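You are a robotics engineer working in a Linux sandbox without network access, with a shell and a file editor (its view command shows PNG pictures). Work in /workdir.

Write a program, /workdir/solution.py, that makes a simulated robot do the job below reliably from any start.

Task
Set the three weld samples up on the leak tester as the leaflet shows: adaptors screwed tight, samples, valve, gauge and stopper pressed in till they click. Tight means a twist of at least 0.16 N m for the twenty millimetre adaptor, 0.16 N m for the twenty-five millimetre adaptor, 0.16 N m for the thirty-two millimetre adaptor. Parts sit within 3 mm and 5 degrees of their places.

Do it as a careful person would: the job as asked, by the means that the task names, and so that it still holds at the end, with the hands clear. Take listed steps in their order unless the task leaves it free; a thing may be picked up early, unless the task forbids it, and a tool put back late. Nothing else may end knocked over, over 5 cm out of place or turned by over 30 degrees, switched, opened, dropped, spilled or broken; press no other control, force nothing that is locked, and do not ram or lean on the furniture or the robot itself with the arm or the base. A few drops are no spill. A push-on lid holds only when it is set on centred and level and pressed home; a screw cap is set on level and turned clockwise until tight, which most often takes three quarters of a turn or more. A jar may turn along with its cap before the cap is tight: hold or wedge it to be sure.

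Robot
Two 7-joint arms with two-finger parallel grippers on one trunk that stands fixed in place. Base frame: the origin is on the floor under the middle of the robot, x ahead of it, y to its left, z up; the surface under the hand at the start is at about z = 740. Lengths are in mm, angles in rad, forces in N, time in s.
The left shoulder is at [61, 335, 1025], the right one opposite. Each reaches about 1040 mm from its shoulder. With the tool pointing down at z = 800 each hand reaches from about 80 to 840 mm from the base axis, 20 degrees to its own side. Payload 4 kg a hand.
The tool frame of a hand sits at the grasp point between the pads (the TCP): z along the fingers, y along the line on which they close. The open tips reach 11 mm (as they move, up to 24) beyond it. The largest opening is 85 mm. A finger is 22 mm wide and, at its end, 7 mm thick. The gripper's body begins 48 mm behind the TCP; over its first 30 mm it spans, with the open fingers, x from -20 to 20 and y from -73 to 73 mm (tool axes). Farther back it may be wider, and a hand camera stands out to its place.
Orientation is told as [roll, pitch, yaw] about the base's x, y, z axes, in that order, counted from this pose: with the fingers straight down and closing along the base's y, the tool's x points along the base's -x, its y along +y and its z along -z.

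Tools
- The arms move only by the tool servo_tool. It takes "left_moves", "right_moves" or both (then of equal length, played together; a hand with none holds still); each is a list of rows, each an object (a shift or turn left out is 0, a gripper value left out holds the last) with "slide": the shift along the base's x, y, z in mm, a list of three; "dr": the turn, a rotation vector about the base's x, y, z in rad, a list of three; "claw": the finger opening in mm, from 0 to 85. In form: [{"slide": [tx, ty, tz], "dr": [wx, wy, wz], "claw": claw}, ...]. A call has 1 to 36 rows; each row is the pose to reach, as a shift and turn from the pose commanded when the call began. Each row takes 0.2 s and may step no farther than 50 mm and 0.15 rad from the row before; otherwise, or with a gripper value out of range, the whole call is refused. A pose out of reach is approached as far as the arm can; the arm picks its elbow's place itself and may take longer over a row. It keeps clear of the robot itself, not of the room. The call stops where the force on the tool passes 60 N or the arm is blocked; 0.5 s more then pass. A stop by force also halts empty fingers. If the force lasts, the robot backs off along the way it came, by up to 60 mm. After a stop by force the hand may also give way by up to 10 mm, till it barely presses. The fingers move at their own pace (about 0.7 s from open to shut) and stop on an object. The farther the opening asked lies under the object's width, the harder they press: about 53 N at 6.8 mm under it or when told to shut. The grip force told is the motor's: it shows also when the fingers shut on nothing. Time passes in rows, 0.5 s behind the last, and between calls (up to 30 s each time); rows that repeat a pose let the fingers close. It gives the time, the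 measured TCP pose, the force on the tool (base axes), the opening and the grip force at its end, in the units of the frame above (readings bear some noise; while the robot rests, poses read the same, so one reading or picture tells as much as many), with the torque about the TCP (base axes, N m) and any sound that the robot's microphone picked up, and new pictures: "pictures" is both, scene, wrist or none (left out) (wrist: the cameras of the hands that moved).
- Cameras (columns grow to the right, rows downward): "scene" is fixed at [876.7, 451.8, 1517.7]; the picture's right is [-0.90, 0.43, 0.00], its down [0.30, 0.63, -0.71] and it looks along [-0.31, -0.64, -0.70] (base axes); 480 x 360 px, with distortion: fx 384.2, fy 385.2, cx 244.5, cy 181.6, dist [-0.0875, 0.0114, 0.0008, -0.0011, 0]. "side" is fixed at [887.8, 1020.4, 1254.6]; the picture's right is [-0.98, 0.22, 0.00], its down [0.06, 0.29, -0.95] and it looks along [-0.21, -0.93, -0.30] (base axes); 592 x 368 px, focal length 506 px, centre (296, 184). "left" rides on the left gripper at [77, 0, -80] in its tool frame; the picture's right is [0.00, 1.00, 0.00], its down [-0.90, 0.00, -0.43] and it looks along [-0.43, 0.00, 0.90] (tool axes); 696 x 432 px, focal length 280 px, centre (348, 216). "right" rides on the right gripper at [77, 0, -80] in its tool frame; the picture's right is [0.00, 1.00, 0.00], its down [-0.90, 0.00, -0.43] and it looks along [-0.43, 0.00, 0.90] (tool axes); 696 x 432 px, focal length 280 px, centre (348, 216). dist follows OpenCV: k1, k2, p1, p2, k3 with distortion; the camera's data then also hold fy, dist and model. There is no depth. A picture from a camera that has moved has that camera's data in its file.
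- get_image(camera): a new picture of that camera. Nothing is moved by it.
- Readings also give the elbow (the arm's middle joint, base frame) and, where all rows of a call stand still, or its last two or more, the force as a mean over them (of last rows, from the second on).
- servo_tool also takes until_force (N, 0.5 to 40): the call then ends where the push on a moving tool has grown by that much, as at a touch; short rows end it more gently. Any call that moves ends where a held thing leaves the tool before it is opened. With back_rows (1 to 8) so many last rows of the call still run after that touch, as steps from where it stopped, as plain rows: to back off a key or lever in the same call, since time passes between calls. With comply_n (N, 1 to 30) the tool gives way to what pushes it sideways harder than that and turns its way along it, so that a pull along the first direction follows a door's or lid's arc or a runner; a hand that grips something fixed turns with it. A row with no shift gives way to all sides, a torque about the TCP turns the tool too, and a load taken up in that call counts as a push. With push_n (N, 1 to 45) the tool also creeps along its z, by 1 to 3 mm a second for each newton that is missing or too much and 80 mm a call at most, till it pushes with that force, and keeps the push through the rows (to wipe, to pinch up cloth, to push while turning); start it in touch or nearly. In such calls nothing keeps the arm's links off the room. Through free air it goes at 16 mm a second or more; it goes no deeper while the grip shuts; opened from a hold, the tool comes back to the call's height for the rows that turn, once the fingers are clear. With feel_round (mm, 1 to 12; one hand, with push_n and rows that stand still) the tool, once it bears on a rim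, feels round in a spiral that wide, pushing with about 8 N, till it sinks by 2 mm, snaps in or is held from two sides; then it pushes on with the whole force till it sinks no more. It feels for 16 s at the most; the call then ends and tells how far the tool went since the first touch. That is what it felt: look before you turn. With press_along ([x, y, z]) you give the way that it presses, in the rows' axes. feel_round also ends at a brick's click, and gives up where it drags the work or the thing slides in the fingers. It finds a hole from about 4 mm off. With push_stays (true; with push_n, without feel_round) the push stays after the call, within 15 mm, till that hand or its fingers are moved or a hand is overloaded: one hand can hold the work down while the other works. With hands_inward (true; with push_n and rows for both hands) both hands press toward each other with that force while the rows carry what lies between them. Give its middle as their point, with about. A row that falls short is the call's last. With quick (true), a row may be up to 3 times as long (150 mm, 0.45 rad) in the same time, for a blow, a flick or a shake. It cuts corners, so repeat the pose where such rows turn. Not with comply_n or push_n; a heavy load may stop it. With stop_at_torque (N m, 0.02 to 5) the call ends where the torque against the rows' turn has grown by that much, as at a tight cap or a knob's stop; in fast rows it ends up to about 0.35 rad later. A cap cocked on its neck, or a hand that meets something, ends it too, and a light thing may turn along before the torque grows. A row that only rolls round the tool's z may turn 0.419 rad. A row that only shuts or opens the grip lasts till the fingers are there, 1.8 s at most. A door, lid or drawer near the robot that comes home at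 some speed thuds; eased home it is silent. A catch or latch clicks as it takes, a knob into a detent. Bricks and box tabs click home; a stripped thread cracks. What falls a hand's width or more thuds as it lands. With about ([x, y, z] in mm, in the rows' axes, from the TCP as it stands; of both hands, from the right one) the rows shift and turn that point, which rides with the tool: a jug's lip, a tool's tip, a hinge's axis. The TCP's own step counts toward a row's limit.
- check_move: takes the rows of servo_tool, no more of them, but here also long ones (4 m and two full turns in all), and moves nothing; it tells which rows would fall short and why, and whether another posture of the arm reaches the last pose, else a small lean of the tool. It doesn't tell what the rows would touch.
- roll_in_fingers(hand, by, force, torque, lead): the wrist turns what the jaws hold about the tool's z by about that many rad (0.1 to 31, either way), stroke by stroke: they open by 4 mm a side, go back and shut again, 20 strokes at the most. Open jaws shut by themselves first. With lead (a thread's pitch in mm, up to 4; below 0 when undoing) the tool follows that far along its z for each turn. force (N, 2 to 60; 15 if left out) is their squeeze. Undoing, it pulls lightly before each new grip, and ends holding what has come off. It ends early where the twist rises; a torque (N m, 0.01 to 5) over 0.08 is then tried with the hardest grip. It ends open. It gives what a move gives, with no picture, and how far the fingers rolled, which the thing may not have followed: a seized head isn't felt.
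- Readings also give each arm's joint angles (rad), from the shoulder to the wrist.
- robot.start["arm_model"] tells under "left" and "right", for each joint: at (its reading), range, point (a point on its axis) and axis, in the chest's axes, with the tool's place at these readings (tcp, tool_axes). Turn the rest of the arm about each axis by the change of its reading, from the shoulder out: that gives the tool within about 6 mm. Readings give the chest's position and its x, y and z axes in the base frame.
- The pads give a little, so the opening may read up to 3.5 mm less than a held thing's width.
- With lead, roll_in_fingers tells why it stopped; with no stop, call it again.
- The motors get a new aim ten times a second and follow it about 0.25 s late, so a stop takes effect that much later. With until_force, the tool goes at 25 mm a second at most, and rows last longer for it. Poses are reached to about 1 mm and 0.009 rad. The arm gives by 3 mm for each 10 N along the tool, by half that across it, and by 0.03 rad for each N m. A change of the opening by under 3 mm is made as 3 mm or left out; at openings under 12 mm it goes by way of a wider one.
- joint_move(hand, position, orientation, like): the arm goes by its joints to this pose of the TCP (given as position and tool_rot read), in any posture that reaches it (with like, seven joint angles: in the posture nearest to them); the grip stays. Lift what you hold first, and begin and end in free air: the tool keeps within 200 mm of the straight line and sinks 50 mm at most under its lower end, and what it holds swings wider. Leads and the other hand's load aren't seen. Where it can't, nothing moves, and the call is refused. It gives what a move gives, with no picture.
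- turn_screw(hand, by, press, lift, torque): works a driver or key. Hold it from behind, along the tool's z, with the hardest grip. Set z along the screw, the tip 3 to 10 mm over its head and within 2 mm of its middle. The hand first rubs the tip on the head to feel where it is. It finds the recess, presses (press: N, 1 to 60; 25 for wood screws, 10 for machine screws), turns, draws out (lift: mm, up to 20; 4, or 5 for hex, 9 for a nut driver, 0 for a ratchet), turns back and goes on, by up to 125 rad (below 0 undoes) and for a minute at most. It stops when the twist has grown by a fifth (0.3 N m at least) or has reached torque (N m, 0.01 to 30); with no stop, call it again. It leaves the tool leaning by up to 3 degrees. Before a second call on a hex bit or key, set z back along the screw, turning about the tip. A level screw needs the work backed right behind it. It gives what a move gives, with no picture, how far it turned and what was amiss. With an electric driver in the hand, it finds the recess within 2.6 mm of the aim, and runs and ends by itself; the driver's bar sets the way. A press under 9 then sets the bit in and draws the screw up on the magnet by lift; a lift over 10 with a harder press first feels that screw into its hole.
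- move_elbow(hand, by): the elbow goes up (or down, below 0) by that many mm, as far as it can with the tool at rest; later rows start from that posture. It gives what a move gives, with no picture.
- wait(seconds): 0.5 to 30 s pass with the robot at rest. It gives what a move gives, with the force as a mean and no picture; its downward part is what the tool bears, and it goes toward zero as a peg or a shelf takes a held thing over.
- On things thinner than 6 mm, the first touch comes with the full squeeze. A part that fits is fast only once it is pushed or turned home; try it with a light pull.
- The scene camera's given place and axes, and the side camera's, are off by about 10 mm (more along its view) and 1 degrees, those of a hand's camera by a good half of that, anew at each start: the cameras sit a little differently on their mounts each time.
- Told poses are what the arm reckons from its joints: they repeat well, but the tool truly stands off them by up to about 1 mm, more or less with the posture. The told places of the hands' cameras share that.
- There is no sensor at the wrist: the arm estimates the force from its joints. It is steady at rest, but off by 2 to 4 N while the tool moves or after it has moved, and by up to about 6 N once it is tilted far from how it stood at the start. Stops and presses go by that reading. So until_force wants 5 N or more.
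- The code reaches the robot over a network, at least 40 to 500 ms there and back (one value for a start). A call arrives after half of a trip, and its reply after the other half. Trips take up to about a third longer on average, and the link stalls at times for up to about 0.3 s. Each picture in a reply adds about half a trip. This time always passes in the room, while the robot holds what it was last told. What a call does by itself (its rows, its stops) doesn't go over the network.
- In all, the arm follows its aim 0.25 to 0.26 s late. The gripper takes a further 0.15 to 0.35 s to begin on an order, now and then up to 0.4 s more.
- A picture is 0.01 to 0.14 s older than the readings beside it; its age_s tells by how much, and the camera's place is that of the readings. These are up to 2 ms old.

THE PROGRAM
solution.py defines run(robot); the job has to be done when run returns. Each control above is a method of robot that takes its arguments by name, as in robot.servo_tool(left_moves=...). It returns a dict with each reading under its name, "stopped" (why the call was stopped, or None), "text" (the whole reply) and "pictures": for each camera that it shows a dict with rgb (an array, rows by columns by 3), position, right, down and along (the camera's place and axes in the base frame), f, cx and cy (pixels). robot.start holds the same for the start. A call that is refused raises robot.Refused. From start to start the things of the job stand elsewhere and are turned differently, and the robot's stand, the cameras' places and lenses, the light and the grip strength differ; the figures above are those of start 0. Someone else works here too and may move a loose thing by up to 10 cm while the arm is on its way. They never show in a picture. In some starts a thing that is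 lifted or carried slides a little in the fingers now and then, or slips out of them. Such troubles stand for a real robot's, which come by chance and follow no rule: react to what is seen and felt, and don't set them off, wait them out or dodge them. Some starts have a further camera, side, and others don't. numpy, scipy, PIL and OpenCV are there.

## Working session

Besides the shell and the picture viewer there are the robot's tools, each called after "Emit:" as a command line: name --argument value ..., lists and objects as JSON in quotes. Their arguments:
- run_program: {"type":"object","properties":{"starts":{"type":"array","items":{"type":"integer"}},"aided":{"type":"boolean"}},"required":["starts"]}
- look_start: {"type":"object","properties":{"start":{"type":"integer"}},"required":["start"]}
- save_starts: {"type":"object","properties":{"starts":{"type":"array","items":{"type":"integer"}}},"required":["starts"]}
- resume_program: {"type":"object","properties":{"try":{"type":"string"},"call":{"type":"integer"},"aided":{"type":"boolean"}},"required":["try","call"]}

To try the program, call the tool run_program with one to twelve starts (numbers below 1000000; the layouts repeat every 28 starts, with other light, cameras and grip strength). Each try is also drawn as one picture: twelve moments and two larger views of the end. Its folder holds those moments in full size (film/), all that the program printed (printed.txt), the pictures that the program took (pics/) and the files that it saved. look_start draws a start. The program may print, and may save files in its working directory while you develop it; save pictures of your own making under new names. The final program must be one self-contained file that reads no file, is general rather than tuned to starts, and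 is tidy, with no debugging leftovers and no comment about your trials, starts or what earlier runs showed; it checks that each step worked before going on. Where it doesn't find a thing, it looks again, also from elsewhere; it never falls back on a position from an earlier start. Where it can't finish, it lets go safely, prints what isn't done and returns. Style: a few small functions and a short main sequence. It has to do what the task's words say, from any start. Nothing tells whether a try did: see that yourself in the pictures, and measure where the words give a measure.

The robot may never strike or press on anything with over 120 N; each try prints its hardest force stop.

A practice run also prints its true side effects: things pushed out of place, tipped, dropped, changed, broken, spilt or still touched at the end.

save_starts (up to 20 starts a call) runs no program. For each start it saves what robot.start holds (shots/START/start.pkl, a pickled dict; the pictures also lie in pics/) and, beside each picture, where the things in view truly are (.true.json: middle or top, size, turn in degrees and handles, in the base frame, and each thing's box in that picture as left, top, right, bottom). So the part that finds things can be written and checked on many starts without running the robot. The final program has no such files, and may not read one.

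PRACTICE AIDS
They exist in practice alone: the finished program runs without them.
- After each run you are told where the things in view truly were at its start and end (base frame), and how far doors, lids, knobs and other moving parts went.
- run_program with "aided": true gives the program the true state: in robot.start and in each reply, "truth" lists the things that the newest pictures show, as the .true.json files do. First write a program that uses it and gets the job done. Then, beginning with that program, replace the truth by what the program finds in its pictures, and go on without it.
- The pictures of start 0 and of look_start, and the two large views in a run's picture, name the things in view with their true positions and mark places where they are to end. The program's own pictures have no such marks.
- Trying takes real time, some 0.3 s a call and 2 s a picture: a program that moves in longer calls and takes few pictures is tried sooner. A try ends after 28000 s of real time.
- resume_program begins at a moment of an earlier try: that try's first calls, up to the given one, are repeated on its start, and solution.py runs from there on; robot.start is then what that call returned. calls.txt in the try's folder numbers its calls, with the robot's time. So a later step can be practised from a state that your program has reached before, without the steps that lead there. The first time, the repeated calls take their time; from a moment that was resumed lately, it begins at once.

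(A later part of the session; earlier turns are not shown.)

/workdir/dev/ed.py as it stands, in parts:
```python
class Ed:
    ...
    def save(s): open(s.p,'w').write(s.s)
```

```bash
cd /workdir; cat src/a_geometry.py src/d_arm.py
```

```text
"""Set three weld samples up on the leak tester: adaptors, then samples, then valve, gauge, stopper.

Every thing is a set of boxes and cylinders. These models are fitted to the pictures of the hand
cameras, and the same models tell which grips and arm moves are free. Units: mm, rad, N.
"""
import itertools
from collections import namedtuple
from contextlib import suppress

import cv2
import numpy as np
from numpy.linalg import inv, norm
from scipy.spatial.transform import Rotation

X, Y, Z = np.eye(3)
PI = np.pi
TABLE_HEIGHT = 740.0
GREEN, BLUE, RED, GREY, BLACK, BRASS, WOOD = range(7)  # the most telling colours first


# ---------------------------------------------------------------- geometry

def frame(at=(0, 0, 0), turn=(0, 0, 0)):
    """A pose from a position and a rotation vector; arrays of them give arrays of poses."""
    at, turn = np.broadcast_arrays(np.asarray(at, float), np.asarray(turn, float))
    pose = np.zeros(at.shape[:-1] + (4, 4))
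    matrices = Rotation.from_rotvec(turn.reshape(-1, 3).copy()).as_matrix()
    pose[..., :3, :3] = matrices.reshape(at.shape + (3,))
    pose[..., :3, 3] = at
    pose[..., 3, 3] = 1
    return pose


def shift(axis, by):
    return frame(at=np.multiply.outer(by, axis))


def spin(axis, by):
    return frame(turn=np.multiply.outer(by, axis))


def place_of(pose):
    return pose[..., :3, 3]


def turn_of(pose):
    vectors = Rotation.from_matrix(pose[..., :3, :3].reshape(-1, 3, 3)).as_rotvec()
    return vectors.reshape(pose.shape[:-2] + (3,))


def carry(pose, points):
    return points @ np.swapaxes(pose[..., :3, :3], -1, -2) + pose[..., None, :3, 3]


def unit(vectors):
    return vectors / np.maximum(norm(vectors, axis=-1, keepdims=True), 1e-9)


def swing(start, end):
    """The rotation vector that takes one direction to another by the shortest way."""
    axis = np.cross(start, end)
    return unit(axis) * np.arctan2(norm(axis, axis=-1), np.sum(start * end, -1))[..., None]


def grid(*ranges):
    return np.array(list(itertools.product(*ranges)), float)


def pairs(first, second):
    """Each of the first indices with each of the second, as two arrays."""
    return np.array(list(itertools.product(first, second)), int).reshape(-1, 2).T


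def circle(count):
    return np.arange(count) * 2 * PI / count


def cheapest(costs, count):
    """The indices of the lowest costs that are finite, in their order."""
    return np.argsort(costs)[:min(count, np.isfinite(costs).sum())]


Solid = namedtuple("Solid", "pose half round colour hole", defaults=[0])


def box(x, y, z, colour=BLACK):
    low, high = np.sort([x, y, z]).T
    return Solid(frame((low + high) / 2), (high - low) / 2, False, colour)


def tube(radius, z, colour=BLACK, hole=0, at=(0, 0)):
    half = np.array([radius, radius, (z[1] - z[0]) / 2])
    return Solid(frame([*at, np.mean(z)]), half, True, colour, hole)


def rod(start, end, radius, colour=BLACK):
    along = np.subtract(end, start)
    pose = frame(start, swing(Z, along + 1e-6 * X))
    return moved(pose, [tube(radius, (0, norm(along)), colour)])[0]


def moved(pose, solids):
    return [solid._replace(pose=pose @ solid.pose) for solid in solids]


def skin(solids, step):
    """Points on the surface of the solids, at most a step apart."""
    points = []
    for solid in solids:
        ticks = [np.linspace(-h, h, int(np.ceil(2 * h / step)) + 1) for h in solid.half]
        if solid.round:
            angle, z = grid(circle(int(2 * PI * solid.half[0] / step) + 4), ticks[2]).T
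            local = np.c_[solid.half[0] * np.cos(angle), solid.half[0] * np.sin(angle), z]
        else:
            local = grid(*ticks)
            local = local[(abs(local) > solid.half - 1e-6).any(1)]
        points.append(carry(solid.pose, local))
    return np.concatenate(points)


def clearance(points, solids, most=40.0):
    """The least distance from each cloud of points to the solids, below zero where it is inside."""
    flat = points.reshape(-1, 3).astype(np.float32).T.copy()
    low, high = flat.min(1, initial=np.inf) - most, flat.max(1, initial=-np.inf) + most
    least = np.full(flat.shape[1], most, np.float32)
    for solid in solids:
        axes, middle = solid.pose[:3, :3].astype(np.float32), place_of(solid.pose)
        extent = abs(axes) @ solid.half
        if (middle - extent > high).any() or (middle + extent < low).any():
            continue
        x, y, z = abs(axes.T @ flat - (middle @ axes).astype(np.float32)[:, None])
        a, b, c = solid.half.tolist()
        side = np.sqrt(x * x + y * y) - a if solid.round else np.maximum(x - a, y - b)
        if solid.hole:
            side = np.maximum(side, solid.hole - a - side)
        np.minimum(least, np.maximum(side, z - c), out=least)
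    return least.reshape(points.shape[:-1]).min(-1)


def cast(eye, points, solids):
    """What each ray from the eye through a point meets first: (share of the way, index or -1)."""
    nearest, which = np.full(len(points), np.inf), np.full(len(points), -1)
    for index, solid in enumerate(solids):
        start = (eye - place_of(solid.pose)) @ solid.pose[:3, :3]
        way = ((points - eye) @ solid.pose[:3, :3] + 1e-9).T
        ends = np.array([-solid.half - start, solid.half - start])[..., None] / way
        enter, leave = ends.min(0).max(0), ends.max(0).min(0)
        if solid.round:
            square = way[0] ** 2 + way[1] ** 2
            middle = -(start[:2] @ way[:2]) / square
            outer, inner = (np.sqrt(np.maximum(middle ** 2 + (radius ** 2 - start[:2] @ start[:2]) / square, 0))
                            for radius in (solid.half[0], solid.hole))
            enter, leave = np.maximum(enter, middle - outer), np.minimum(leave, middle + outer)
            enter = np.where(abs(enter - middle) < inner, middle + inner, enter)
        hit = (enter < leave) & (enter > 0) & (enter < nearest)
        nearest[hit], which[hit] = enter[hit], index
    return nearest, which


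def edges(solid, eye, step):
    """Points on a solid's edges and outline as seen from the eye, and the edges' directions."""
    def line(middle, axis):
        count = int(2 * solid.half @ axis / step + 0.5)
        along = (np.arange(count) - (count - 1) / 2) * step
        return middle + np.outer(along, axis), np.tile(axis, (count, 1))

    if solid.round:
        radius, _, half = solid.half
        x, y, _ = (eye - place_of(solid.pose)) @ solid.pose[:3, :3]
        rim = spin(Z, circle(int(2 * PI * radius / step) + 6))[:, :3, :3]
        pieces = [(rim @ [out, 0, end], rim @ Y) for end in (-half, half) for out in (radius, solid.hole) if out]
        grazing = np.arctan2(y, x) + np.array([-1, 1]) * np.arccos(min(radius / (np.hypot(x, y) + 1e-9), 1))
        pieces += [line(radius * side, Z) for side in spin(Z, grazing)[:, :3, 0]]
    else:
        pieces = [line(np.roll([0, a, b], k) * solid.half, np.eye(3)[k])
                  for k in range(3) for a in (-1, 1) for b in (-1, 1)]
    points, directions = map(np.concatenate, zip(*pieces))
    return carry(solid.pose, points), directions @ solid.pose[:3, :3].T


# ---------------------------------------------------------------- the arms

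JOINT_MARGINS = np.array([[0.1, 2.0, 0.9, 0.2, 0.3, 2.17, 0.2], [0.1, 0.1, 0.9, 0.1, 0.3, 0.06, 0.2]])
READY = np.array([0.3, 0, 1.4, 0, 1.44])  # joints 2 to 6: elbow up, hand high and pointing down
LEVELS = TABLE_HEIGHT + np.array([0, 100, 130, 160, 200, 250, 330])


class Setback(Exception):
    """A step didn't go as planned."""


def glide(start, end, steps, long_way=0):
    """Poses on a straight line: the tool's axis swings the shortest way, and it rolls about it."""
    tilt = swing(start[:3, 2], end[:3, 2])
    rest = inv(frame(turn=tilt) @ start) @ end
    roll = np.arctan2(rest[1, 0], rest[0, 0])
    roll -= long_way * np.copysign(2 * PI, roll)
    share = np.linspace(0, 1, steps + 1)[1:]
    poses = spin(tilt, share) @ start @ spin(Z, share * roll)
    poses[:, :3, 3] = place_of(start) + np.outer(share, place_of(end) - place_of(start))
    return poses


def rows_between(start, end, long_way=0, step=45.0):
    """The glide between two poses, cut as finely as the servo's rows have to be."""
    first = glide(start, end, 100, long_way)[0]
    steps = 100 * max(norm(place_of(first) - place_of(start)) / step, norm(turn_of(first @ inv(start))) / 0.13)
    return glide(start, end, int(steps) + 1, long_way)


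class Link:
    """The robot, with its newest readings and the count of the clicks that it has heard."""

    def __init__(self, robot):
        self.robot, self.reading, self.clicks = robot, robot.start, 0

    def call(self, name, **arguments):
        try:
            self.reading = getattr(self.robot, name)(**arguments)
        except self.robot.Refused as refusal:
            raise Setback(f"{name} was refused: {refusal}")
        self.clicks += any(word in str(self.reading.get("heard")) for word in ("snap", "click"))
        return self.reading


class Arm:
    """One arm: its readings, its kinematics and its moves."""

    def __init__(self, link, side):
        self.link, self.side, self.calibrated = link, side, False
        self.model = {key: np.array(value) for key, value in link.robot.start["arm_model"][side].items()}
        self.chest, self.tool = frame(link.reading["chest position"]), frame(self.model["tcp"])
        self.chest[:3, :3] = np.transpose(link.reading["chest axes"])
        self.tool[:3, :3] = self.model["tool_axes"].T
        joints = carry(self.chest, np.r_[self.model["point"][1::2], [self.model["tcp"]]])
        self.shoulder, self.lengths = joints[0], norm(np.diff(joints, axis=0), axis=1)
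        self.low, self.high = self.model["range"].T + JOINT_MARGINS * [[1], [-1]]
        self.mount, self.aim, self.opening = Thing("camera mount", [], np.eye(4)), None, 85

    def read(self, name):
        return np.array(self.link.reading[f"{self.side}_{name}"], float)

    @property
    def pose(self):
        turn = Rotation.from_euler("xyz", self.read("tool_rot")).as_rotvec()
        return frame(self.read("position"), turn) @ spin(Y, PI)

    @property
    def angles(self):
        return self.read("joint angles")

    @property
    def gap(self):
        return float(np.clip(self.read("finger_gap"), 0, 85))

    @property
    def solids(self):
        points = self.forward(self.angles)[1]
        return [rod(points[k], points[k + 2], 55) for k in (1, 3)] + moved(self.pose, hand_solids(self.gap))

    def forward(self, angles):
        """The tool's pose, and each joint's point and axis, at these angles."""
        points, axes = self.model["point"], unit(self.model["axis"])
        turns = frame(points, (angles - self.model["at"])[:, None] * axes) @ frame(-points)
        links = np.array(list(itertools.accumulate(turns, np.matmul, initial=self.chest))[1:])
        return links[-1] @ self.tool, carry(links, points[:, None])[:, 0], (links[:, :3, :3] @ axes[..., None])[..., 0]

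    def strain(self, tools):
        """How awkward the tool poses are with the elbow up; infinite where they are out of reach."""
        (upper, fore, hand), fingers = self.lengths, tools[:, :3, 2]
        wrist = place_of(tools) - hand * fingers - self.shoulder
        far, along = norm(wrist, axis=1, keepdims=True), unit(wrist)
        ahead = np.clip((far ** 2 + upper ** 2 - fore ** 2) / (2 * far), 1 - upper, upper - 1)
        elbow = ahead * along + np.sqrt(upper ** 2 - ahead ** 2) * unit(Z - along * along[:, 2:])
        forearm, slack = wrist - elbow, upper + fore - far[:, 0]
        bend = norm(swing(forearm, fingers), axis=1)
        twist = norm(swing(np.cross(elbow, forearm), np.cross(forearm, fingers)), axis=1)
        stoop = np.sum(elbow[:, :2] * unit(wrist[:, :2]), 1)
        off_trunk = norm((self.shoulder + np.linspace(elbow, wrist, 4))[..., :2], axis=2).min(0)
        excess = [1 - slack / 50, slack / 100 - 3.5, 2 * bend - 3.2, 1.5 - 3 * bend, twist - 1.7,
                  1 - stoop / 100, 4 - off_trunk / 60]
        possible = (slack > 8) & (slack < 470) & (bend > 0.25) & (bend < 1.95) & (twist < 2.5) & (off_trunk > 160)
        return np.where(possible, np.maximum(excess, 0).sum(0), np.inf)

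    def follow(self, angles, path, obstacles, give=0.0):
        """The joint angles as the servo leads the tool along the path, as far as the arm gets.

        With give (0 to 1), so much of the margins is used up that plans leave for the real arm."""
        low, high = np.minimum(self.low, angles - 0.1) - 0.12 * give, np.maximum(self.high, angles + 0.1) + 0.12 * give
        (tool, points, axes), trace = self.forward(angles), []
        forearms = [np.linspace(points[3], points[5], 6)]
        for goal in path:
            jacobian = np.c_[np.cross(axes, place_of(tool) - points) / 1000, axes]
            error = np.r_[(place_of(goal) - place_of(tool)) / 1000, turn_of(goal @ inv(tool))]
            change = jacobian @ np.linalg.solve(jacobian.T @ jacobian + 2e-5 * np.eye(6), error)
            angles = angles + change
            if abs(change).max() > 0.7 or (angles < low).any() or (angles > high).any():
                break
            tool, points, axes = self.forward(angles)
            trace.append(angles)
            forearms.append(np.linspace(points[3], points[5], 6))
        room = clearance(np.array(forearms), obstacles, 75)
        return trace[:np.cumprod(room[1:] > room[0] - 10 - 10 * give).sum()]

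    def at_ease(self, angles):
        return bool((angles > self.low).all() and (angles < self.high).all())

    def route(self, start, angles, goal, obstacles, body, give=0.0):
        """The lowest free way for the body (points in the tool frame) and the last angles, or None."""
        for long_way in (0, 1):
            for level in LEVELS:
                up, over = (shift(Z, max(level - pose[2, 3], 0)) @ pose for pose in (start, goal))
                across = rows_between(up, over, long_way)
                if clearance(carry(glide(up, over, 2 * len(across), long_way), body), obstacles, 20).min() < 20:
                    continue
                path = np.r_[[start], rows_between(start, up), [up], across, [over], rows_between(over, goal)]
                trace = self.follow(angles, path, obstacles, give)
                if len(trace) == len(path) and (give or self.at_ease(trace[-1])):
                    return path[1:], trace[-1]
                if not give:
                    break
        return None

    def ready(self, roll):
        """The joint angles of the ready posture, about in the direction in which the hand is."""
        x, y, _ = place_of(self.pose) - self.shoulder
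        bearing = np.clip(np.arctan2(y, x), -0.6, 0.6) * self.model["axis"][0, 2]
        return np.r_[bearing, READY, np.clip(roll, -2.4, 2.4)]

    def way_back(self, obstacles, body):
        """A free way up and then straight in the joints to the ready posture, or None."""
        for lift, roll in grid([0, 40, 80, 140, 200], [0, -1.5, 1.5]):
            rise = rows_between(self.pose, shift(Z, lift) @ self.pose)
            lifted = [self.angles, *self.follow(self.angles, rise, obstacles)][-1]
            ready = self.ready(lifted[6] + roll)
            poses = [self.forward(angles)[0] for angles in np.linspace(lifted, ready, 12)]
            back = np.concatenate([rows_between(*pair) for pair in zip([rise[-1]] + poses[1:], poses[1:])])
            path = np.r_[rise, back]
            free = clearance(carry(back, body), obstacles).min() > 12
            if free and len(self.follow(self.angles, path, obstacles, give=1)) == len(path):
                return path
        return None

    def servo(self, rows, **options):
        aim, self.aim = self.aim, None
        reply = self.link.call("servo_tool", **{f"{self.side}_moves": rows}, **options)
        if not reply["stopped"] and "push_n" not in options:
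            self.aim = aim
        return reply

    def play(self, path, claw=None, **options):
        """Lead the tool along the path in one call, whose rows count from the pose last aimed at."""
        start, self.aim = self.pose if self.aim is None else self.aim, path[-1]
        fingers = {} if claw is None else {"claw": claw}
        return self.servo([{"slide": (place_of(pose) - place_of(start)).tolist(),
                            "dr": turn_of(pose @ inv(start)).tolist(), **fingers} for pose in path], **options)

    def move(self, goal, **options):
        return self.play(rows_between(self.pose, goal, step=40), **options)

    def run(self, path, claw=None):
        """Play a path through free air, and make sure that the tool gets to its end."""
        self.aim, self.opening = None, self.opening if claw is None else claw
        for piece in np.array_split(path, (len(path) + 19) // 20):
            stopped = self.play(piece, claw)["stopped"]
            if stopped or norm(place_of(self.pose) - place_of(piece[-1])) > 8:
                raise Setback(f"the {self.side} hand fell short: {stopped}")

    def raise_elbow(self):
        """Bring the elbow up; if the shoulder has swung over and the hand is high, swing it back."""
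        if abs(self.angles[2]) > 0.8:
            self.link.call("move_elbow", hand=self.side, by=150)
        if abs(self.angles[2]) > 1.8 and self.pose[2, 3] > TABLE_HEIGHT + 280:
            with suppress(Setback):
                self.link.call("joint_move", hand=self.side, position=self.read("position").tolist(),
                               orientation=self.read("tool_rot").tolist(), like=self.ready(self.angles[6]).tolist())
```

View /workdir/runs/031_start1007/film.png

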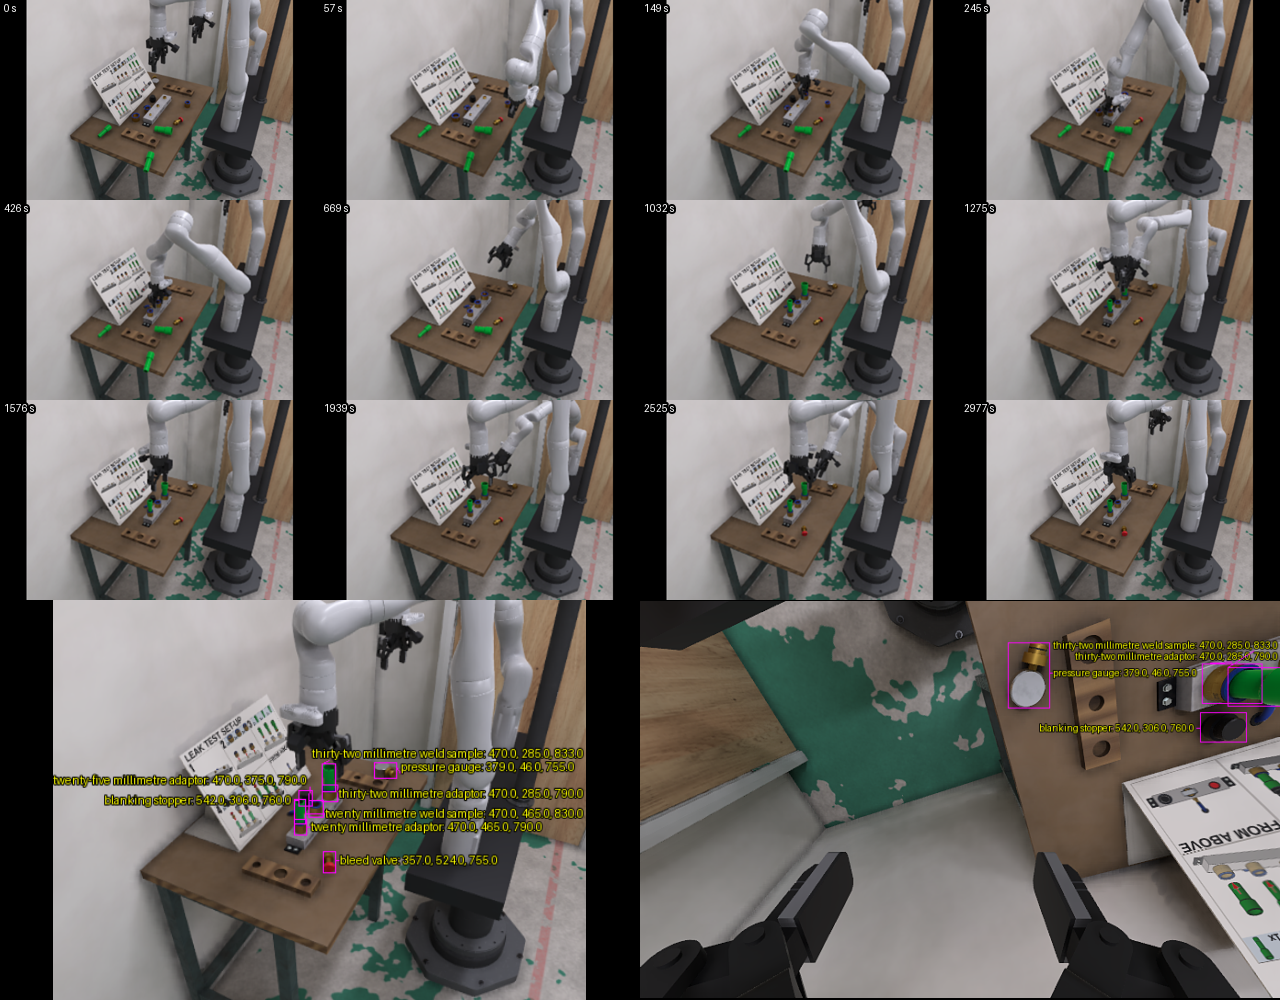

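View /workdir/runs/031_start1015/film.png

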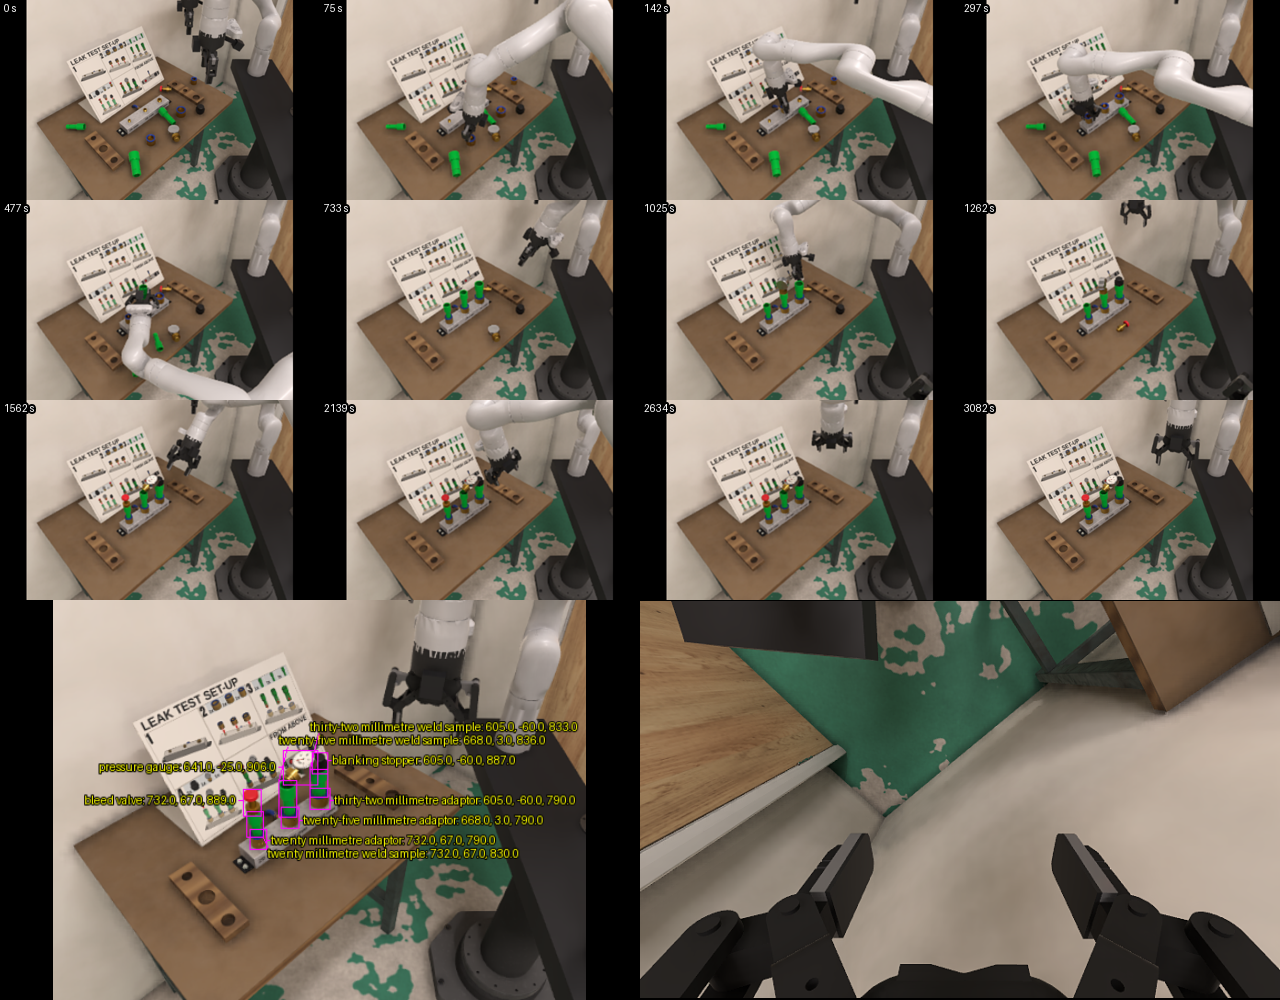

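```bash
cd /workdir; cat runs/031_start1007/printed.txt | head -30; echo; cat runs/031_start1015/printed.txt | head -40; head -5 runs/031_start1015/calls.txt | cut -c1-300; wc runs/031_start1015/calls.txt
```

```text
Setback at 286 s: the 25 mm adaptor isn't where it was
Setback at 567 s: the left hand fell short: stopped in row 5 (left hand): the held thing left the tool; the commanded pose is now the measured one
Setback at 833 s: found no way to take the 25 mm sample
Setback at 934 s: found no way to take the 25 mm sample
Setback at 1033 s: found no way to take the 25 mm sample
Setback at 1128 s: found no way to take the 25 mm sample
Setback at 1241 s: found no way to take the 25 mm sample
Setback at 1335 s: found no way to take the 25 mm sample
Setback at 1452 s: found no way to take the 25 mm sample
Setback at 1563 s: found no way to take the 25 mm sample
Setback at 1668 s: found no way to take the 25 mm sample
Setback at 1760 s: found no way to take the 25 mm sample
Setback at 1862 s: found no way to take the 25 mm sample
Setback at 2012 s: found no way to take the 25 mm sample
Setback at 2116 s: found no way to take the 25 mm sample
Setback at 2226 s: found no way to take the 25 mm sample
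Setback at 2324 s: found no way to take the 25 mm sample
Setback at 2442 s: found no way to take the 25 mm sample
Setback at 2550 s: found no way to take the 25 mm sample
Setback at 2655 s: found no way to take the 25 mm sample
Setback at 2770 s: found no way to take the 25 mm sample
Setback at 2880 s: found no way to take the 25 mm sample
Setback at 2969 s: found no way to take the 25 mm sample
Not done: 25 mm sample, valve, gauge, stopper

Setback at 716 s: the 20 mm sample doesn't click
Setback at 1032 s: the right hand fell short: stopped in row 5 (right hand): the held thing left the tool; the commanded pose is now the measured one
Setback at 1232 s: the left hand fell short: stopped in row 4 (left hand): the held thing left the tool; the commanded pose is now the measured one
Setback at 1399 s: found no way to take the gauge
Setback at 1471 s: the right hand fell short: None
Setback at 1563 s: found no way to take the gauge
Setback at 1662 s: found no way to take the gauge
Setback at 1775 s: found no way to take the gauge
Setback at 1883 s: found no way to take the gauge
Setback at 1987 s: found no way to take the gauge
Setback at 2078 s: found no way to take the gauge
Setback at 2176 s: found no way to take the gauge
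Setback at 2265 s: found no way to take the gauge
Setback at 2363 s: found no way to take the gauge
Setback at 2449 s: found no way to take the gauge
Setback at 2536 s: found no way to take the gauge
Setback at 2608 s: found no way to take the gauge
Setback at 2710 s: found no way to take the gauge
Setback at 2790 s: found no way to take the gauge
Setback at 2889 s: found no way to take the gauge
Setback at 2985 s: found no way to take the gauge
Setback at 3075 s: found no way to take the gauge
Not done: gauge
1 4.6 s move_elbow
2 8.9 s servo_tool
3 13.0 s servo_tool
4 17.1 s servo_tool
5 20.0 s servo_tool
 1134  4536 26859 runs/031_start1015/calls.txt
```

```bash
cd /workdir; awk '{print}' runs/031_start1015/calls.txt | cut -c1-220 | grep -n -i -E "slip|left the|stopped|lost|leaves" | head -20; echo; grep -n -i -E "slip|left the|stopped|lost|leaves" runs/031_start1007/calls.txt | cut -c1-220 | head
```

```text
(no output)
```

```bash
cd /workdir; ls runs/031_start1015/film; awk '$2>940 && $2<1130' runs/031_start1015/calls.txt | tr '\n' ';'; echo; ls runs/031_start1015/pics | grep png | tr '\n' ' '; echo;  awk '$2>530 && $2<640' runs/031_start1007/calls.txt | tr '\n' ';'; ls runs/031_start1007/pics | grep png | head -60| tr '\n' ' '
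```

```text
00_0s.png
01_75s.png
02_142s.png
03_297s.png
04_477s.png
05_733s.png
06_1025s.png
07_1262s.png
08_1562s.png
09_2139s.png
10_2634s.png
11_3082s.png
332 940.9 s servo_tool;333 943.7 s servo_tool;334 944.5 s servo_tool;335 948.1 s servo_tool;336 949.0 s servo_tool;337 952.0 s servo_tool;338 952.9 s servo_tool;339 955.9 s servo_tool;340 958.5 s servo_tool;341 959.4 s servo_tool;342 968.0 s move_elbow;343 971.1 s servo_tool;344 972.0 s servo_tool;345 976.4 s servo_tool;346 980.6 s servo_tool;347 984.7 s servo_tool;348 985.8 s servo_tool;349 989.4 s servo_tool;350 992.9 s servo_tool;351 996.5 s servo_tool;352 997.4 s servo_tool;353 1000.4 s servo_tool;354 1001.2 s servo_tool;355 1004.4 s servo_tool;356 1007.5 s servo_tool;357 1008.3 s servo_tool;358 1011.3 s servo_tool;359 1012.2 s servo_tool;360 1018.5 s servo_tool;361 1021.9 s servo_tool;362 1025.4 s servo_tool;363 1026.2 s servo_tool;364 1027.3 s servo_tool;365 1029.4 s servo_tool;366 1030.8 s servo_tool;367 1032.4 s servo_tool;368 1033.8 s servo_tool;369 1035.9 s servo_tool;370 1039.2 s servo_tool;371 1044.3 s servo_tool;372 1048.1 s servo_tool;373 1052.0 s servo_tool;374 1053.0 s move_elbow;375 1056.3 s servo_tool;376 1059.5 s servo_tool;377 1060.4 s servo_tool;378 1063.4 s servo_tool;379 1064.2 s servo_tool;380 1067.2 s servo_tool;381 1068.1 s servo_tool;382 1071.9 s servo_tool;383 1072.7 s servo_tool;384 1076.1 s servo_tool;385 1079.4 s servo_tool;386 1080.3 s servo_tool;387 1084.1 s servo_tool;388 1085.0 s servo_tool;389 1094.6 s servo_tool;390 1098.4 s servo_tool;391 1102.3 s servo_tool;392 1103.2 s servo_tool;393 1106.4 s servo_tool;394 1109.2 s servo_tool;395 1110.1 s servo_tool;396 1113.9 s servo_tool;397 1114.7 s servo_tool;398 1118.5 s servo_tool;399 1119.4 s servo_tool;400 1123.2 s servo_tool;401 1126.8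 s servo_tool;
000_left.png 000_right.png 000_scene.png 000_side.png 008_left.png 011_left.png 013_left.png 016_left.png 019_left.png 024_left.png 028_left.png 069_left.png 1002_right.png 1004_right.png 1006_right.png 1008_right.png 1010_right.png 1013_right.png 1015_right.png 1018_right.png 101_left.png 1020_right.png 1022_right.png 1024_right.png 1026_right.png 1034_left.png 1036_left.png 1038_left.png 1040_left.png 1043_left.png 1047_left.png 1050_left.png 1054_left.png 1057_left.png 1059_left.png 1061_left.png 1063_left.png 1068_right.png 1070_right.png 1073_right.png 1075_right.png 1077_right.png 1079_right.png 1082_right.png 1085_right.png 1087_right.png 1091_right.png 1093_right.png 1096_right.png 1101_left.png 1105_left.png 1109_left.png 1111_left.png 1113_left.png 1116_left.png 1118_left.png 1121_left.png 1124_left.png 1128_left.png 1131_left.png 1133_left.png 1139_right.png 1142_right.png 1146_right.png 1148_right.png 1150_right.png 1152_right.png 1155_right.png 1157_right.png 1160_right.png 1163_right.png 1165_right.png 1168_right.png 1174_left.png 1176_left.png 1179_left.png 1181_left.png 1183_left.png 1185_left.png 1188_left.png 1190_left.png 1192_left.png 1195_left.png 1200_left.png 1202_left.png 148_left.png 150_left.png 152_left.png 156_left.png 158_left.png 162_left.png 166_left.png 180_left.png 210_left.png 243_left.png 297_left.png 301_left.png 305_left.png 308_left.png 310_left.png 315_left.png 342_left.png 345_left.png 347_left.png 350_left.png 354_left.png 357_left.png 361_left.png 377_right.png 380_right.png 382_right.png 384_right.png 386_right.png 389_right.png 393_right.png 397_right.png 401_right.png 403_right.png 406_right.png 408_right.png 413_right.png 427_left.png 429_left.png 431_left.png 433_left.png 437_left.png 439_left.png 443_left.png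 446_left.png 448_left.png 450_left.png 454_left.png 456_left.png 460_left.png 482_left.png 496_left.png 508_right.png 512_right.png 515_right.png 517_right.png 519_right.png 521_right.png 525_right.png 528_right.png 531_right.png 533_right.png 536_right.png 540_right.png 542_right.png 573_right.png 576_right.png 580_right.png 583_right.png 585_right.png 587_right.png 589_right.png 592_right.png 595_right.png 603_left.png 605_left.png 608_left.png 610_left.png 613_left.png 617_left.png 619_left.png 622_left.png 624_left.png 626_left.png 630_left.png 633_left.png 638_right.png 641_right.png 644_right.png 646_right.png 649_right.png 651_right.png 654_right.png 656_right.png 659_right.png 663_right.png 667_right.png 671_right.png 680_left.png 684_left.png 686_left.png 688_left.png 690_left.png 694_left.png 697_left.png 700_left.png 702_left.png 704_left.png 706_left.png 711_left.png 721_right.png 724_right.png 727_right.png 730_right.png 732_right.png 734_right.png 737_right.png 741_right.png 743_right.png 745_right.png 747_right.png 749_right.png 757_left.png 760_left.png 762_left.png 765_left.png 767_left.png 770_left.png 773_left.png 776_left.png 778_left.png 780_left.png 784_left.png 786_left.png 793_right.png 796_right.png 799_right.png 802_right.png 804_right.png 807_right.png 809_right.png 812_right.png 814_right.png 816_right.png 818_right.png 820_right.png 826_left.png 830_left.png 833_left.png 835_left.png 837_left.png 839_left.png 844_left.png 847_left.png 849_left.png 851_left.png 855_left.png 857_left.png 862_right.png 864_right.png 866_right.png 868_right.png 871_right.png 873_right.png 875_right.png 880_right.png 883_right.png 885_right.png 888_right.png 892_right.png 902_left.png 904_left.png 906_left.png 908_left.png 910_left.png 913_left.png 915_left.png 918_left.png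 920_left.png 923_left.png 927_left.png 929_left.png 937_right.png 940_right.png 943_right.png 945_right.png 947_right.png 949_right.png 952_right.png 955_right.png 957_right.png 959_right.png 961_right.png 963_right.png 971_left.png 973_left.png 975_left.png 977_left.png 980_left.png 982_left.png 985_left.png 987_left.png 989_left.png 991_left.png 993_left.png 997_left.png 
147 532.1 s servo_tool;148 534.2 s servo_tool;149 537.9 s servo_tool;150 541.3 s servo_tool;151 543.3 s servo_tool;152 544.6 s servo_tool;153 546.0 s servo_tool;154 548.2 s servo_tool;155 551.4 s servo_tool;156 556.6 s servo_tool;157 559.4 s servo_tool;158 560.4 s servo_tool;159 561.6 s servo_tool;160 563.8 s servo_tool;161 565.7 s servo_tool;162 567.4 s servo_tool;163 568.6 s servo_tool;164 570.8 s servo_tool;165 574.0 s servo_tool;166 578.4 s servo_tool;167 582.2 s servo_tool;168 583.2 s servo_tool;169 586.9 s servo_tool;170 587.9 s servo_tool;171 592.4 s servo_tool;172 596.3 s servo_tool;173 600.3 s servo_tool;174 601.3 s servo_tool;175 605.8 s servo_tool;176 610.1 s servo_tool;177 611.0 s servo_tool;178 615.0 s servo_tool;179 618.8 s servo_tool;180 622.3 s servo_tool;181 623.3 s servo_tool;182 625.5 s move_elbow;183 629.8 s servo_tool;184 634.2 s servo_tool;185 638.4 s servo_tool;186 639.4 s servo_tool;000_left.png 000_right.png 000_scene.png 000_side.png 010_left.png 013_left.png 017_left.png 020_left.png 024_left.png 026_left.png 033_left.png 072_left.png 1000_left.png 1004_left.png 1007_left.png 1009_left.png 1012_left.png 1014_left.png 1017_left.png 1023_right.png 1025_right.png 1028_right.png 1030_right.png 1032_right.png 1035_right.png 1037_right.png 1041_right.png 1043_right.png 1045_right.png 1047_right.png 1050_right.png 108_left.png 113_left.png 115_left.png 117_left.png 122_left.png 124_left.png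 126_left.png 129_left.png 163_left.png 168_left.png 170_left.png 172_left.png 176_left.png 178_left.png 182_left.png 196_left.png 207_left.png 209_left.png 214_left.png 217_left.png 221_left.png 227_left.png 231_left.png 233_left.png 237_left.png 241_left.png 243_left.png 246_left.png 250_left.png 
```

```bash
cd /workdir; python3 - <<'E'
from PIL import Image
import glob
def sheet(files,out,cols=3,size=(560,348)):
    rows=(len(files)+cols-1)//cols
    S=Image.new('RGB',(cols*size[0],rows*size[1]))
    for i,f in enumerate(files):
        im=Image.open(f).convert('RGB').resize(size)
        S.paste(im,((i%cols)*size[0],(i//cols)*size[1]))
    S.save(out)
d='runs/031_start1015/'
sheet([d+'film/06_1025s.png',d+'pics/413_right.png',d+'pics/427_left.png',d+'pics/429_left.png',d+'pics/433_left.png',d+'pics/437_left.png'],'pics/s1015.png')
d='runs/031_start1007/'
sheet([d+'pics/163_left.png',d+'pics/168_left.png',d+'pics/170_left.png',d+'pics/172_left.png',d+'pics/178_left.png',d+'pics/196_left.png'],'pics/s1007.png')
E
```

```text
(no output)
```

View /workdir/pics/s1015.png

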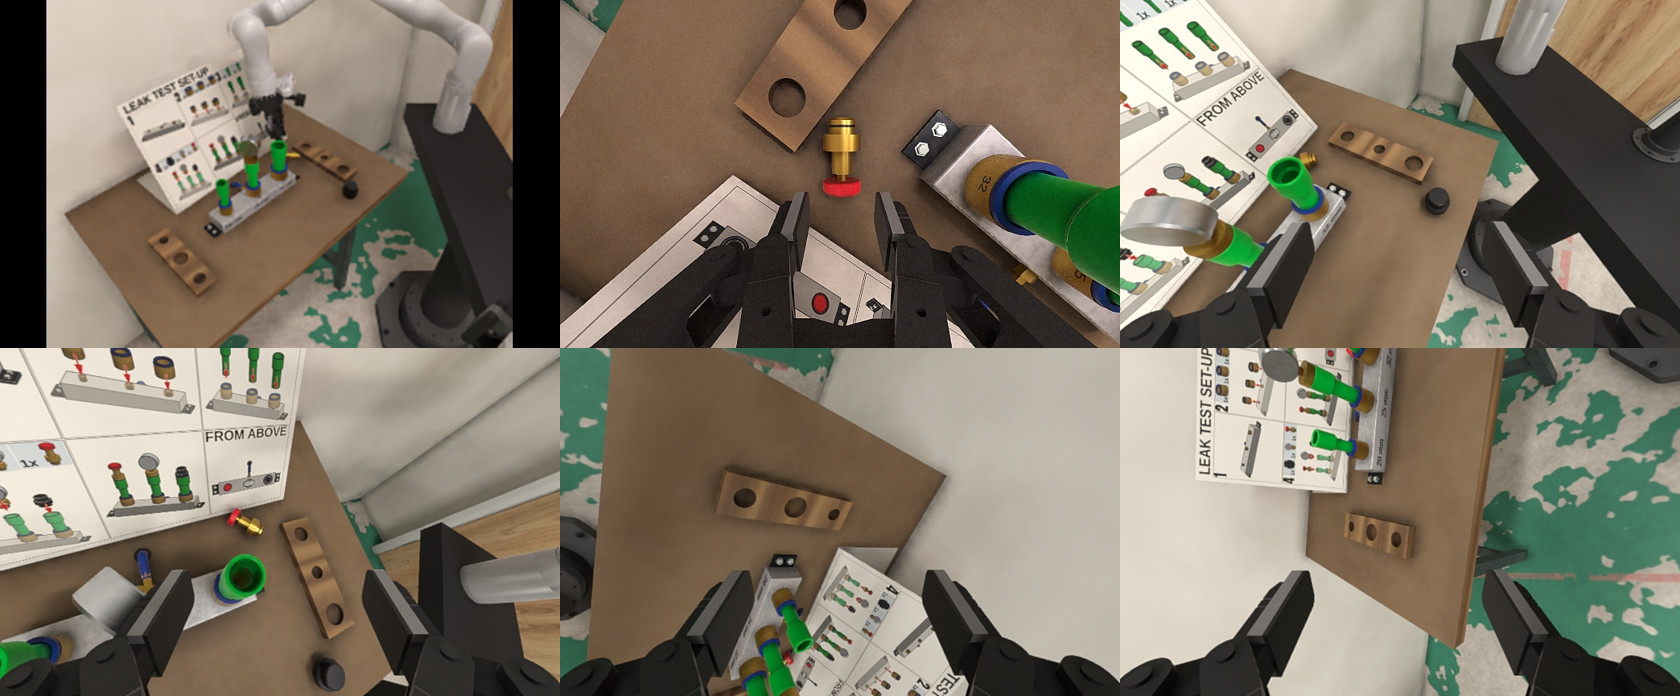

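View /workdir/pics/s1007.png

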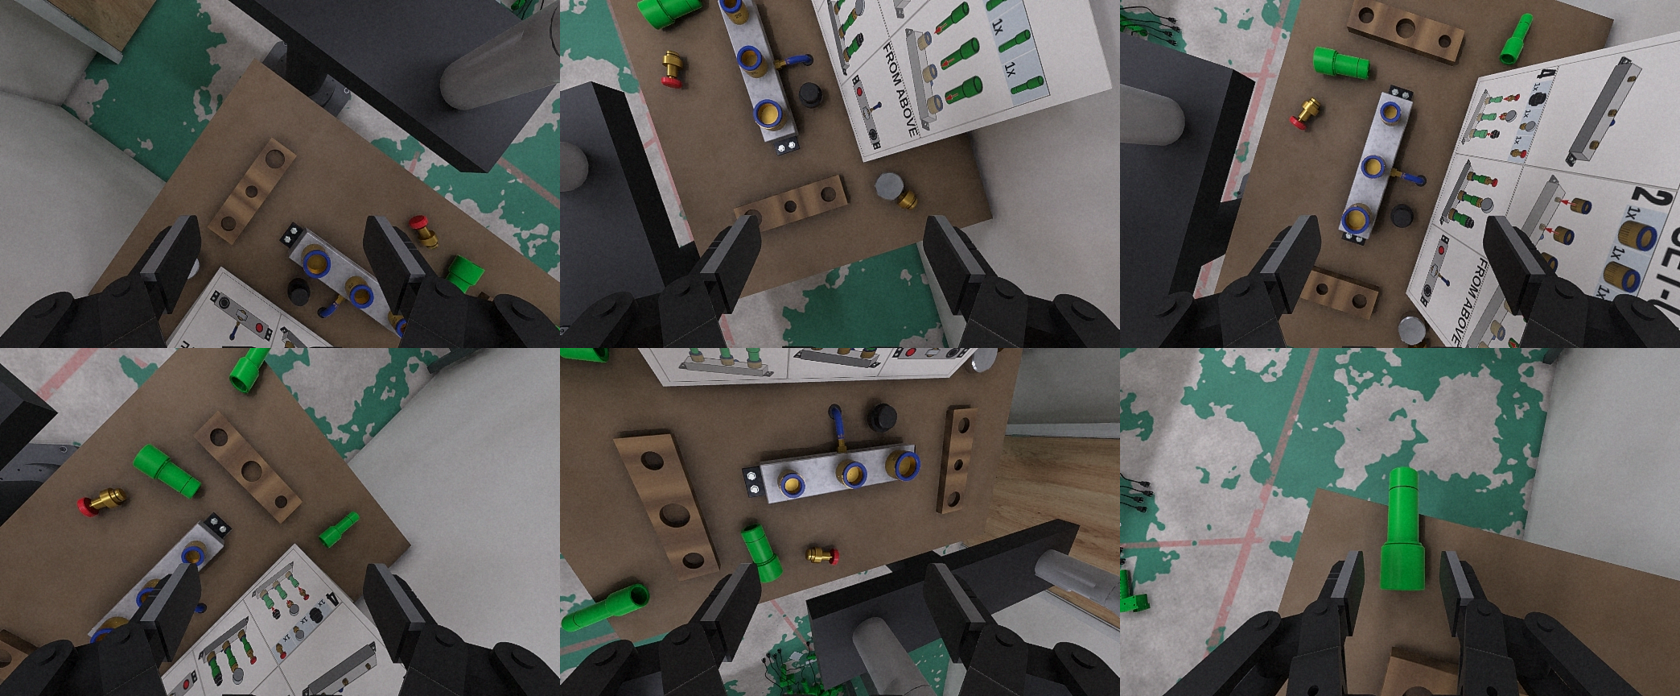

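```bash
cd /workdir/dev; ls; cat tq.py; cat state.py; cat bed.py | head -120; cat t18.py; cat all.sh; cat build.sh
```

```text
all.sh
ba.py
base.py
bed.py
bed_old.txt
bed_out.txt
bench0.pkl
build.sh
cells
cells_old
clean_1.py
data.py
e1.py
e2.py
e3.py
e4.py
e5.py
e6.py
ed.py
exp.py
fin.py
hooks.py
joints.py
kept.py
known.txt
lay.py
lint.py
m.png
m2.png
mk_exp.py
mont.py
moves.py
nopark12.pkl
nopark15.pkl
nopark16.pkl
nopark18.pkl
nopark2.pkl
nopark25.pkl
nopark26.pkl
nopark7.pkl
o0.txt
o1.txt
prog.py
resume_lib.py
slides.pkl
sol_keep.py
src_v1
src_v2
src_v3
src_v4
src_v5
src_v6
state.py
strip.py
t1.py
t10.py
t11.py
t12.py
t13.py
t14.py
t15.py
t16.py
t17.py
t18.py
t18v.py
t19.py
t2.py
t20.py
t21.py
t22.py
t23.py
t24.py
t25.py
t26.py
t27.py
t28.py
t29.py
t3.py
t30.py
t31.py
t32.py
t33.py
t34.py
t35.py
t36.py
t37.py
t38.py
t39.py
t4.py
t40.py
t41.py
t42.py
t43.py
t44.py
t45.py
t46.py
t47.py
t48.py
t49.py
t5.py
t50.py
t51.py
t52.py
t53.py
t6.py
t7.py
t8.py
t9.py
top.py
tq.py
x.py
x1.py
xb.sh
from data import *
L=load('/workdir/runs/'+sys.argv[1]+'/log.pkl'); lo,hi=(float(x) for x in sys.argv[2:4]); key=sys.argv[4]
for k,(n,kw,r) in enumerate(L):
    h='left' if 'left_moves' in kw or kw.get('hand')=='left' else 'right'
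    t=truth(r).get(key,{})
    if lo<=r['t']<=hi: print(k,r['t'],len(kw.get(h+'_moves',[])),[a[:6] for a in kw if 'moves' not in a],np.array(r[h+'_position']),'j7 %.2f'%r[h+'_joint angles'][6],np.array(r[h+'_force']),np.array(r[h+'_torque']),r[h+'_finger_gap'],(r['stopped'] or '')[11:17],r.get('heard',''),np.array(t.get('centre',[])),t.get('yaw',''),t.get('tilt',''))
from data import *
def state(run,t=1e9):
    path=f'/workdir/runs/{run}'; L=load(path+'/log.pkl'); K=[]
    f=open(path+'/kept.pkl','rb')
    while True:
        try: K.append(pickle.load(f))
        except EOFError: break
    k=[k for k in K if k[1]<=t][-1]
    old=P.guess_bench; P.guess_bench=lambda v:k[5]; cell=Cell(Fake(L[0][2])); P.guess_bench=old
    cell.leaflet.pose=k[6]
    for p,q in zip(cell.parts,k[7]): p.pose=q
    cell.arm=[a for a in cell.arms if a.side==k[2]][0]; cell.arm.mount.pose=k[8]
    cell.link.reading=[r for n,kw,r in L if r['t']<=t][-1]; cell.by=dict(zip(KEYS,cell.parts))
    return cell,L
from data import *
class Mock(Fake):
    def __init__(s,start): s.start=start
def bed(s):
    tp,lp,pp,side,start,last=pickle.load(open(f'/workdir/dev/cells/{s}.pkl','rb'))
    old=P.guess_bench,P.View; P.guess_bench=lambda v:tp; P.View=lambda *a:None
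    start=dict(start,pictures={k:None for k in('scene','left','right')}); cell=Cell(Mock(start)); P.guess_bench,P.View=old
    cell.link.reading=dict(last); cell.leaflet.pose=lp
    for p,q in zip(cell.parts,pp): p.pose=q
    if s not in (3,21): cell.parts[7].pose=cell.parts[7].pose@spin(Z,PI)
    cell.by=dict(zip(KEYS,cell.parts)); cell.key={p:k for k,p in cell.by.items()}
    cell.arm=[a for a in cell.arms if a.side==side][0]; cell.arm.calibrated=True; cell.parked=cell.other(cell.arm)
    def setarm(arm,pose,angles):
        r=cell.link.reading; r[arm.side+'_position']=place_of(pose); r[arm.side+'_joint angles']=angles
        r[arm.side+'_tool_rot']=Rotation.from_matrix((pose@spin(Y,PI))[:3,:3]).as_euler('xyz')
    for arm in cell.arms:
        def run(path,claw=None,arm=arm):
            tr=arm.follow(arm.angles,np.r_[[arm.pose],path],[]); assert len(tr)==len(path)+1,'follow'
            setarm(arm,path[-1],tr[-1])
        def raise_elbow(arm=arm):
            a=arm.angles
            if abs(a[2])<=0.8: return
            for _ in range(60):
                tool,pts,ax=arm.forward(a); J=np.c_[np.cross(ax,place_of(tool)-pts)/1000,ax]
                n=np.linalg.svd(J.T)[2][-1]; up=sum(n[i]*np.cross(ax[i],pts[3]-pts[i])[2] for i in range(3))
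                if abs(up)<8: break
                b=a+0.05*n*np.sign(up)
                if (b<arm.model['range'][:,0]+.05).any() or (b>arm.model['range'][:,1]-.05).any(): break
                a=b
            setarm(arm,arm.pose,a)
        arm.run=run; arm.raise_elbow=raise_elbow
    cell.setarm=setarm
    return cell
def act(cell,m):
    arm,part=m.arm,m.part; pick,place=part.pose@m.hold,m.goal@m.hold
    w=arm.route(arm.pose,arm.angles,shift(Z,HOVER)@pick,cell.obstacles(),m.grip.hand)
    w=arm.route(pick,w[1],place,cell.obstacles(part),laden(m))
    up=shift(Z,60)@place; tr=arm.follow(w[1],[up,up],[]); cell.setarm(arm,*((up,tr[-1]) if tr else (place,w[1]))); part.pose=m.goal; cell.link.reading[arm.side+'_finger_gap']=m.grip.opening; cell.withdraw(arm)
def desc(cell,m):
    a,b=m.part.pose@m.hold,m.goal@m.hold
    return f"{cell.key[m.part]}{m.arm.side[0].upper()}{m.part.grips.index(m.grip) if m.grip in m.part.grips else ''}:{m.cost:.1f}({np.degrees(np.arccos(min(1,-a[2,2]))):.0f},{np.degrees(np.arccos(min(1,-b[2,2]))):.0f})"
from bed import *
import warnings; warnings.simplefilter("ignore")
P.print=lambda *a:None
for s in ([int(x) for x in sys.argv[1].split(',') if x] if ',' in sys.argv[1] else range(28)[int(sys.argv[1])::2]):
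    cell=bed(s); out=f'{s:2d}'; t=time.time()
    def survey(arm): arm.calibrated=True
    cell.survey=survey; ww=cell.work_with
    def work_with(arm):
        global out
        if arm is cell.arm: return
        try: ww(arm)
        except Setback:
            out+=f' NOPARK{cell.arm.angles}'; sg=np.sign(cell.arm.shoulder[1]); cell.setarm(cell.arm,frame([270,1.3*cell.arm.shoulder[1],1090],PI*Y),np.array([-.18*sg,-.19,.22*sg,1.88,0,1.45,1.5])); cell.parked=cell.arm; cell.arm=arm
        out+=' |'
    cell.work_with=work_with
    def fit_part(cell,m):
        global out; out+=' '+desc(cell,m); act(cell,m); m.part.done=isinstance(m.part,Adaptor); m.part.ready=not isinstance(m.part,Gauge) or m.goal[:3,0]@cell.tester.pose[:3,0]<-0.99
    def clear_part(cell,m):
        global out; out+=' CLR-'+desc(cell,m); act(cell,m)
    def drag_part(cell,m):
        global out; p=m.part; way=place_of(m.goal)-place_of(p.pose); home=p.pose
        out+=' DRAG-'+desc(cell,m)+str((way@cell.tester.pose[:3,:2]).round().astype(int)); act(cell,m)
        ac=unit(np.cross(home[:3,2],Z))*(abs(home[2,2])<.7 and not isinstance(p,Gauge)); p.pose=frame(0.85*(way-ac*(way@ac)/2))@home
    def press_part(cell,m):
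        global out; out+=" P%s%.0f"%(m.arm.side[0],np.degrees(np.arccos(min(1,-(m.goal@m.hold)[2,2])))); act(cell,m); m.part.done=True
    P.fit_part,P.clear_part,P.drag_part,P.press_part=fit_part,clear_part,drag_part,press_part
    for step in cell.steps:
        try:
            if step is cell.steps[1]: make_room(cell); out+=' ;'
            do_step(cell,step)
        except Setback as e:
            todo=[p for p in step if not p.done]; out+=' STUCK:'+','.join(cell.key[p] for p in todo)
            pickle.dump(([p.pose for p in cell.parts],cell.link.reading,cell.arm.side),open(f'cells/stuck{s}.pkl','wb'))
            for p in todo: p.pose=p.seat; p.done=True
    print(out,f'{(time.time()-t):.0f}s',flush=True)
cd /workdir/dev; export OMP_NUM_THREADS=1 OPENBLAS_NUM_THREADS=1
python3 $1 0 2 > o0.txt 2>&1 & python3 $1 1 2 > o1.txt 2>&1; wait; sort -n o0.txt o1.txt
cd /workdir
cat src/[a-z]_*.py > dev/prog.py
if [ "$1" = clean ]; then python3 dev/strip.py; else cat dev/prog.py $1 dev/hooks.py > solution.py; fi
python3 -c "import ast;ast.parse(open('solution.py').read())" && wc -l solution.py
```

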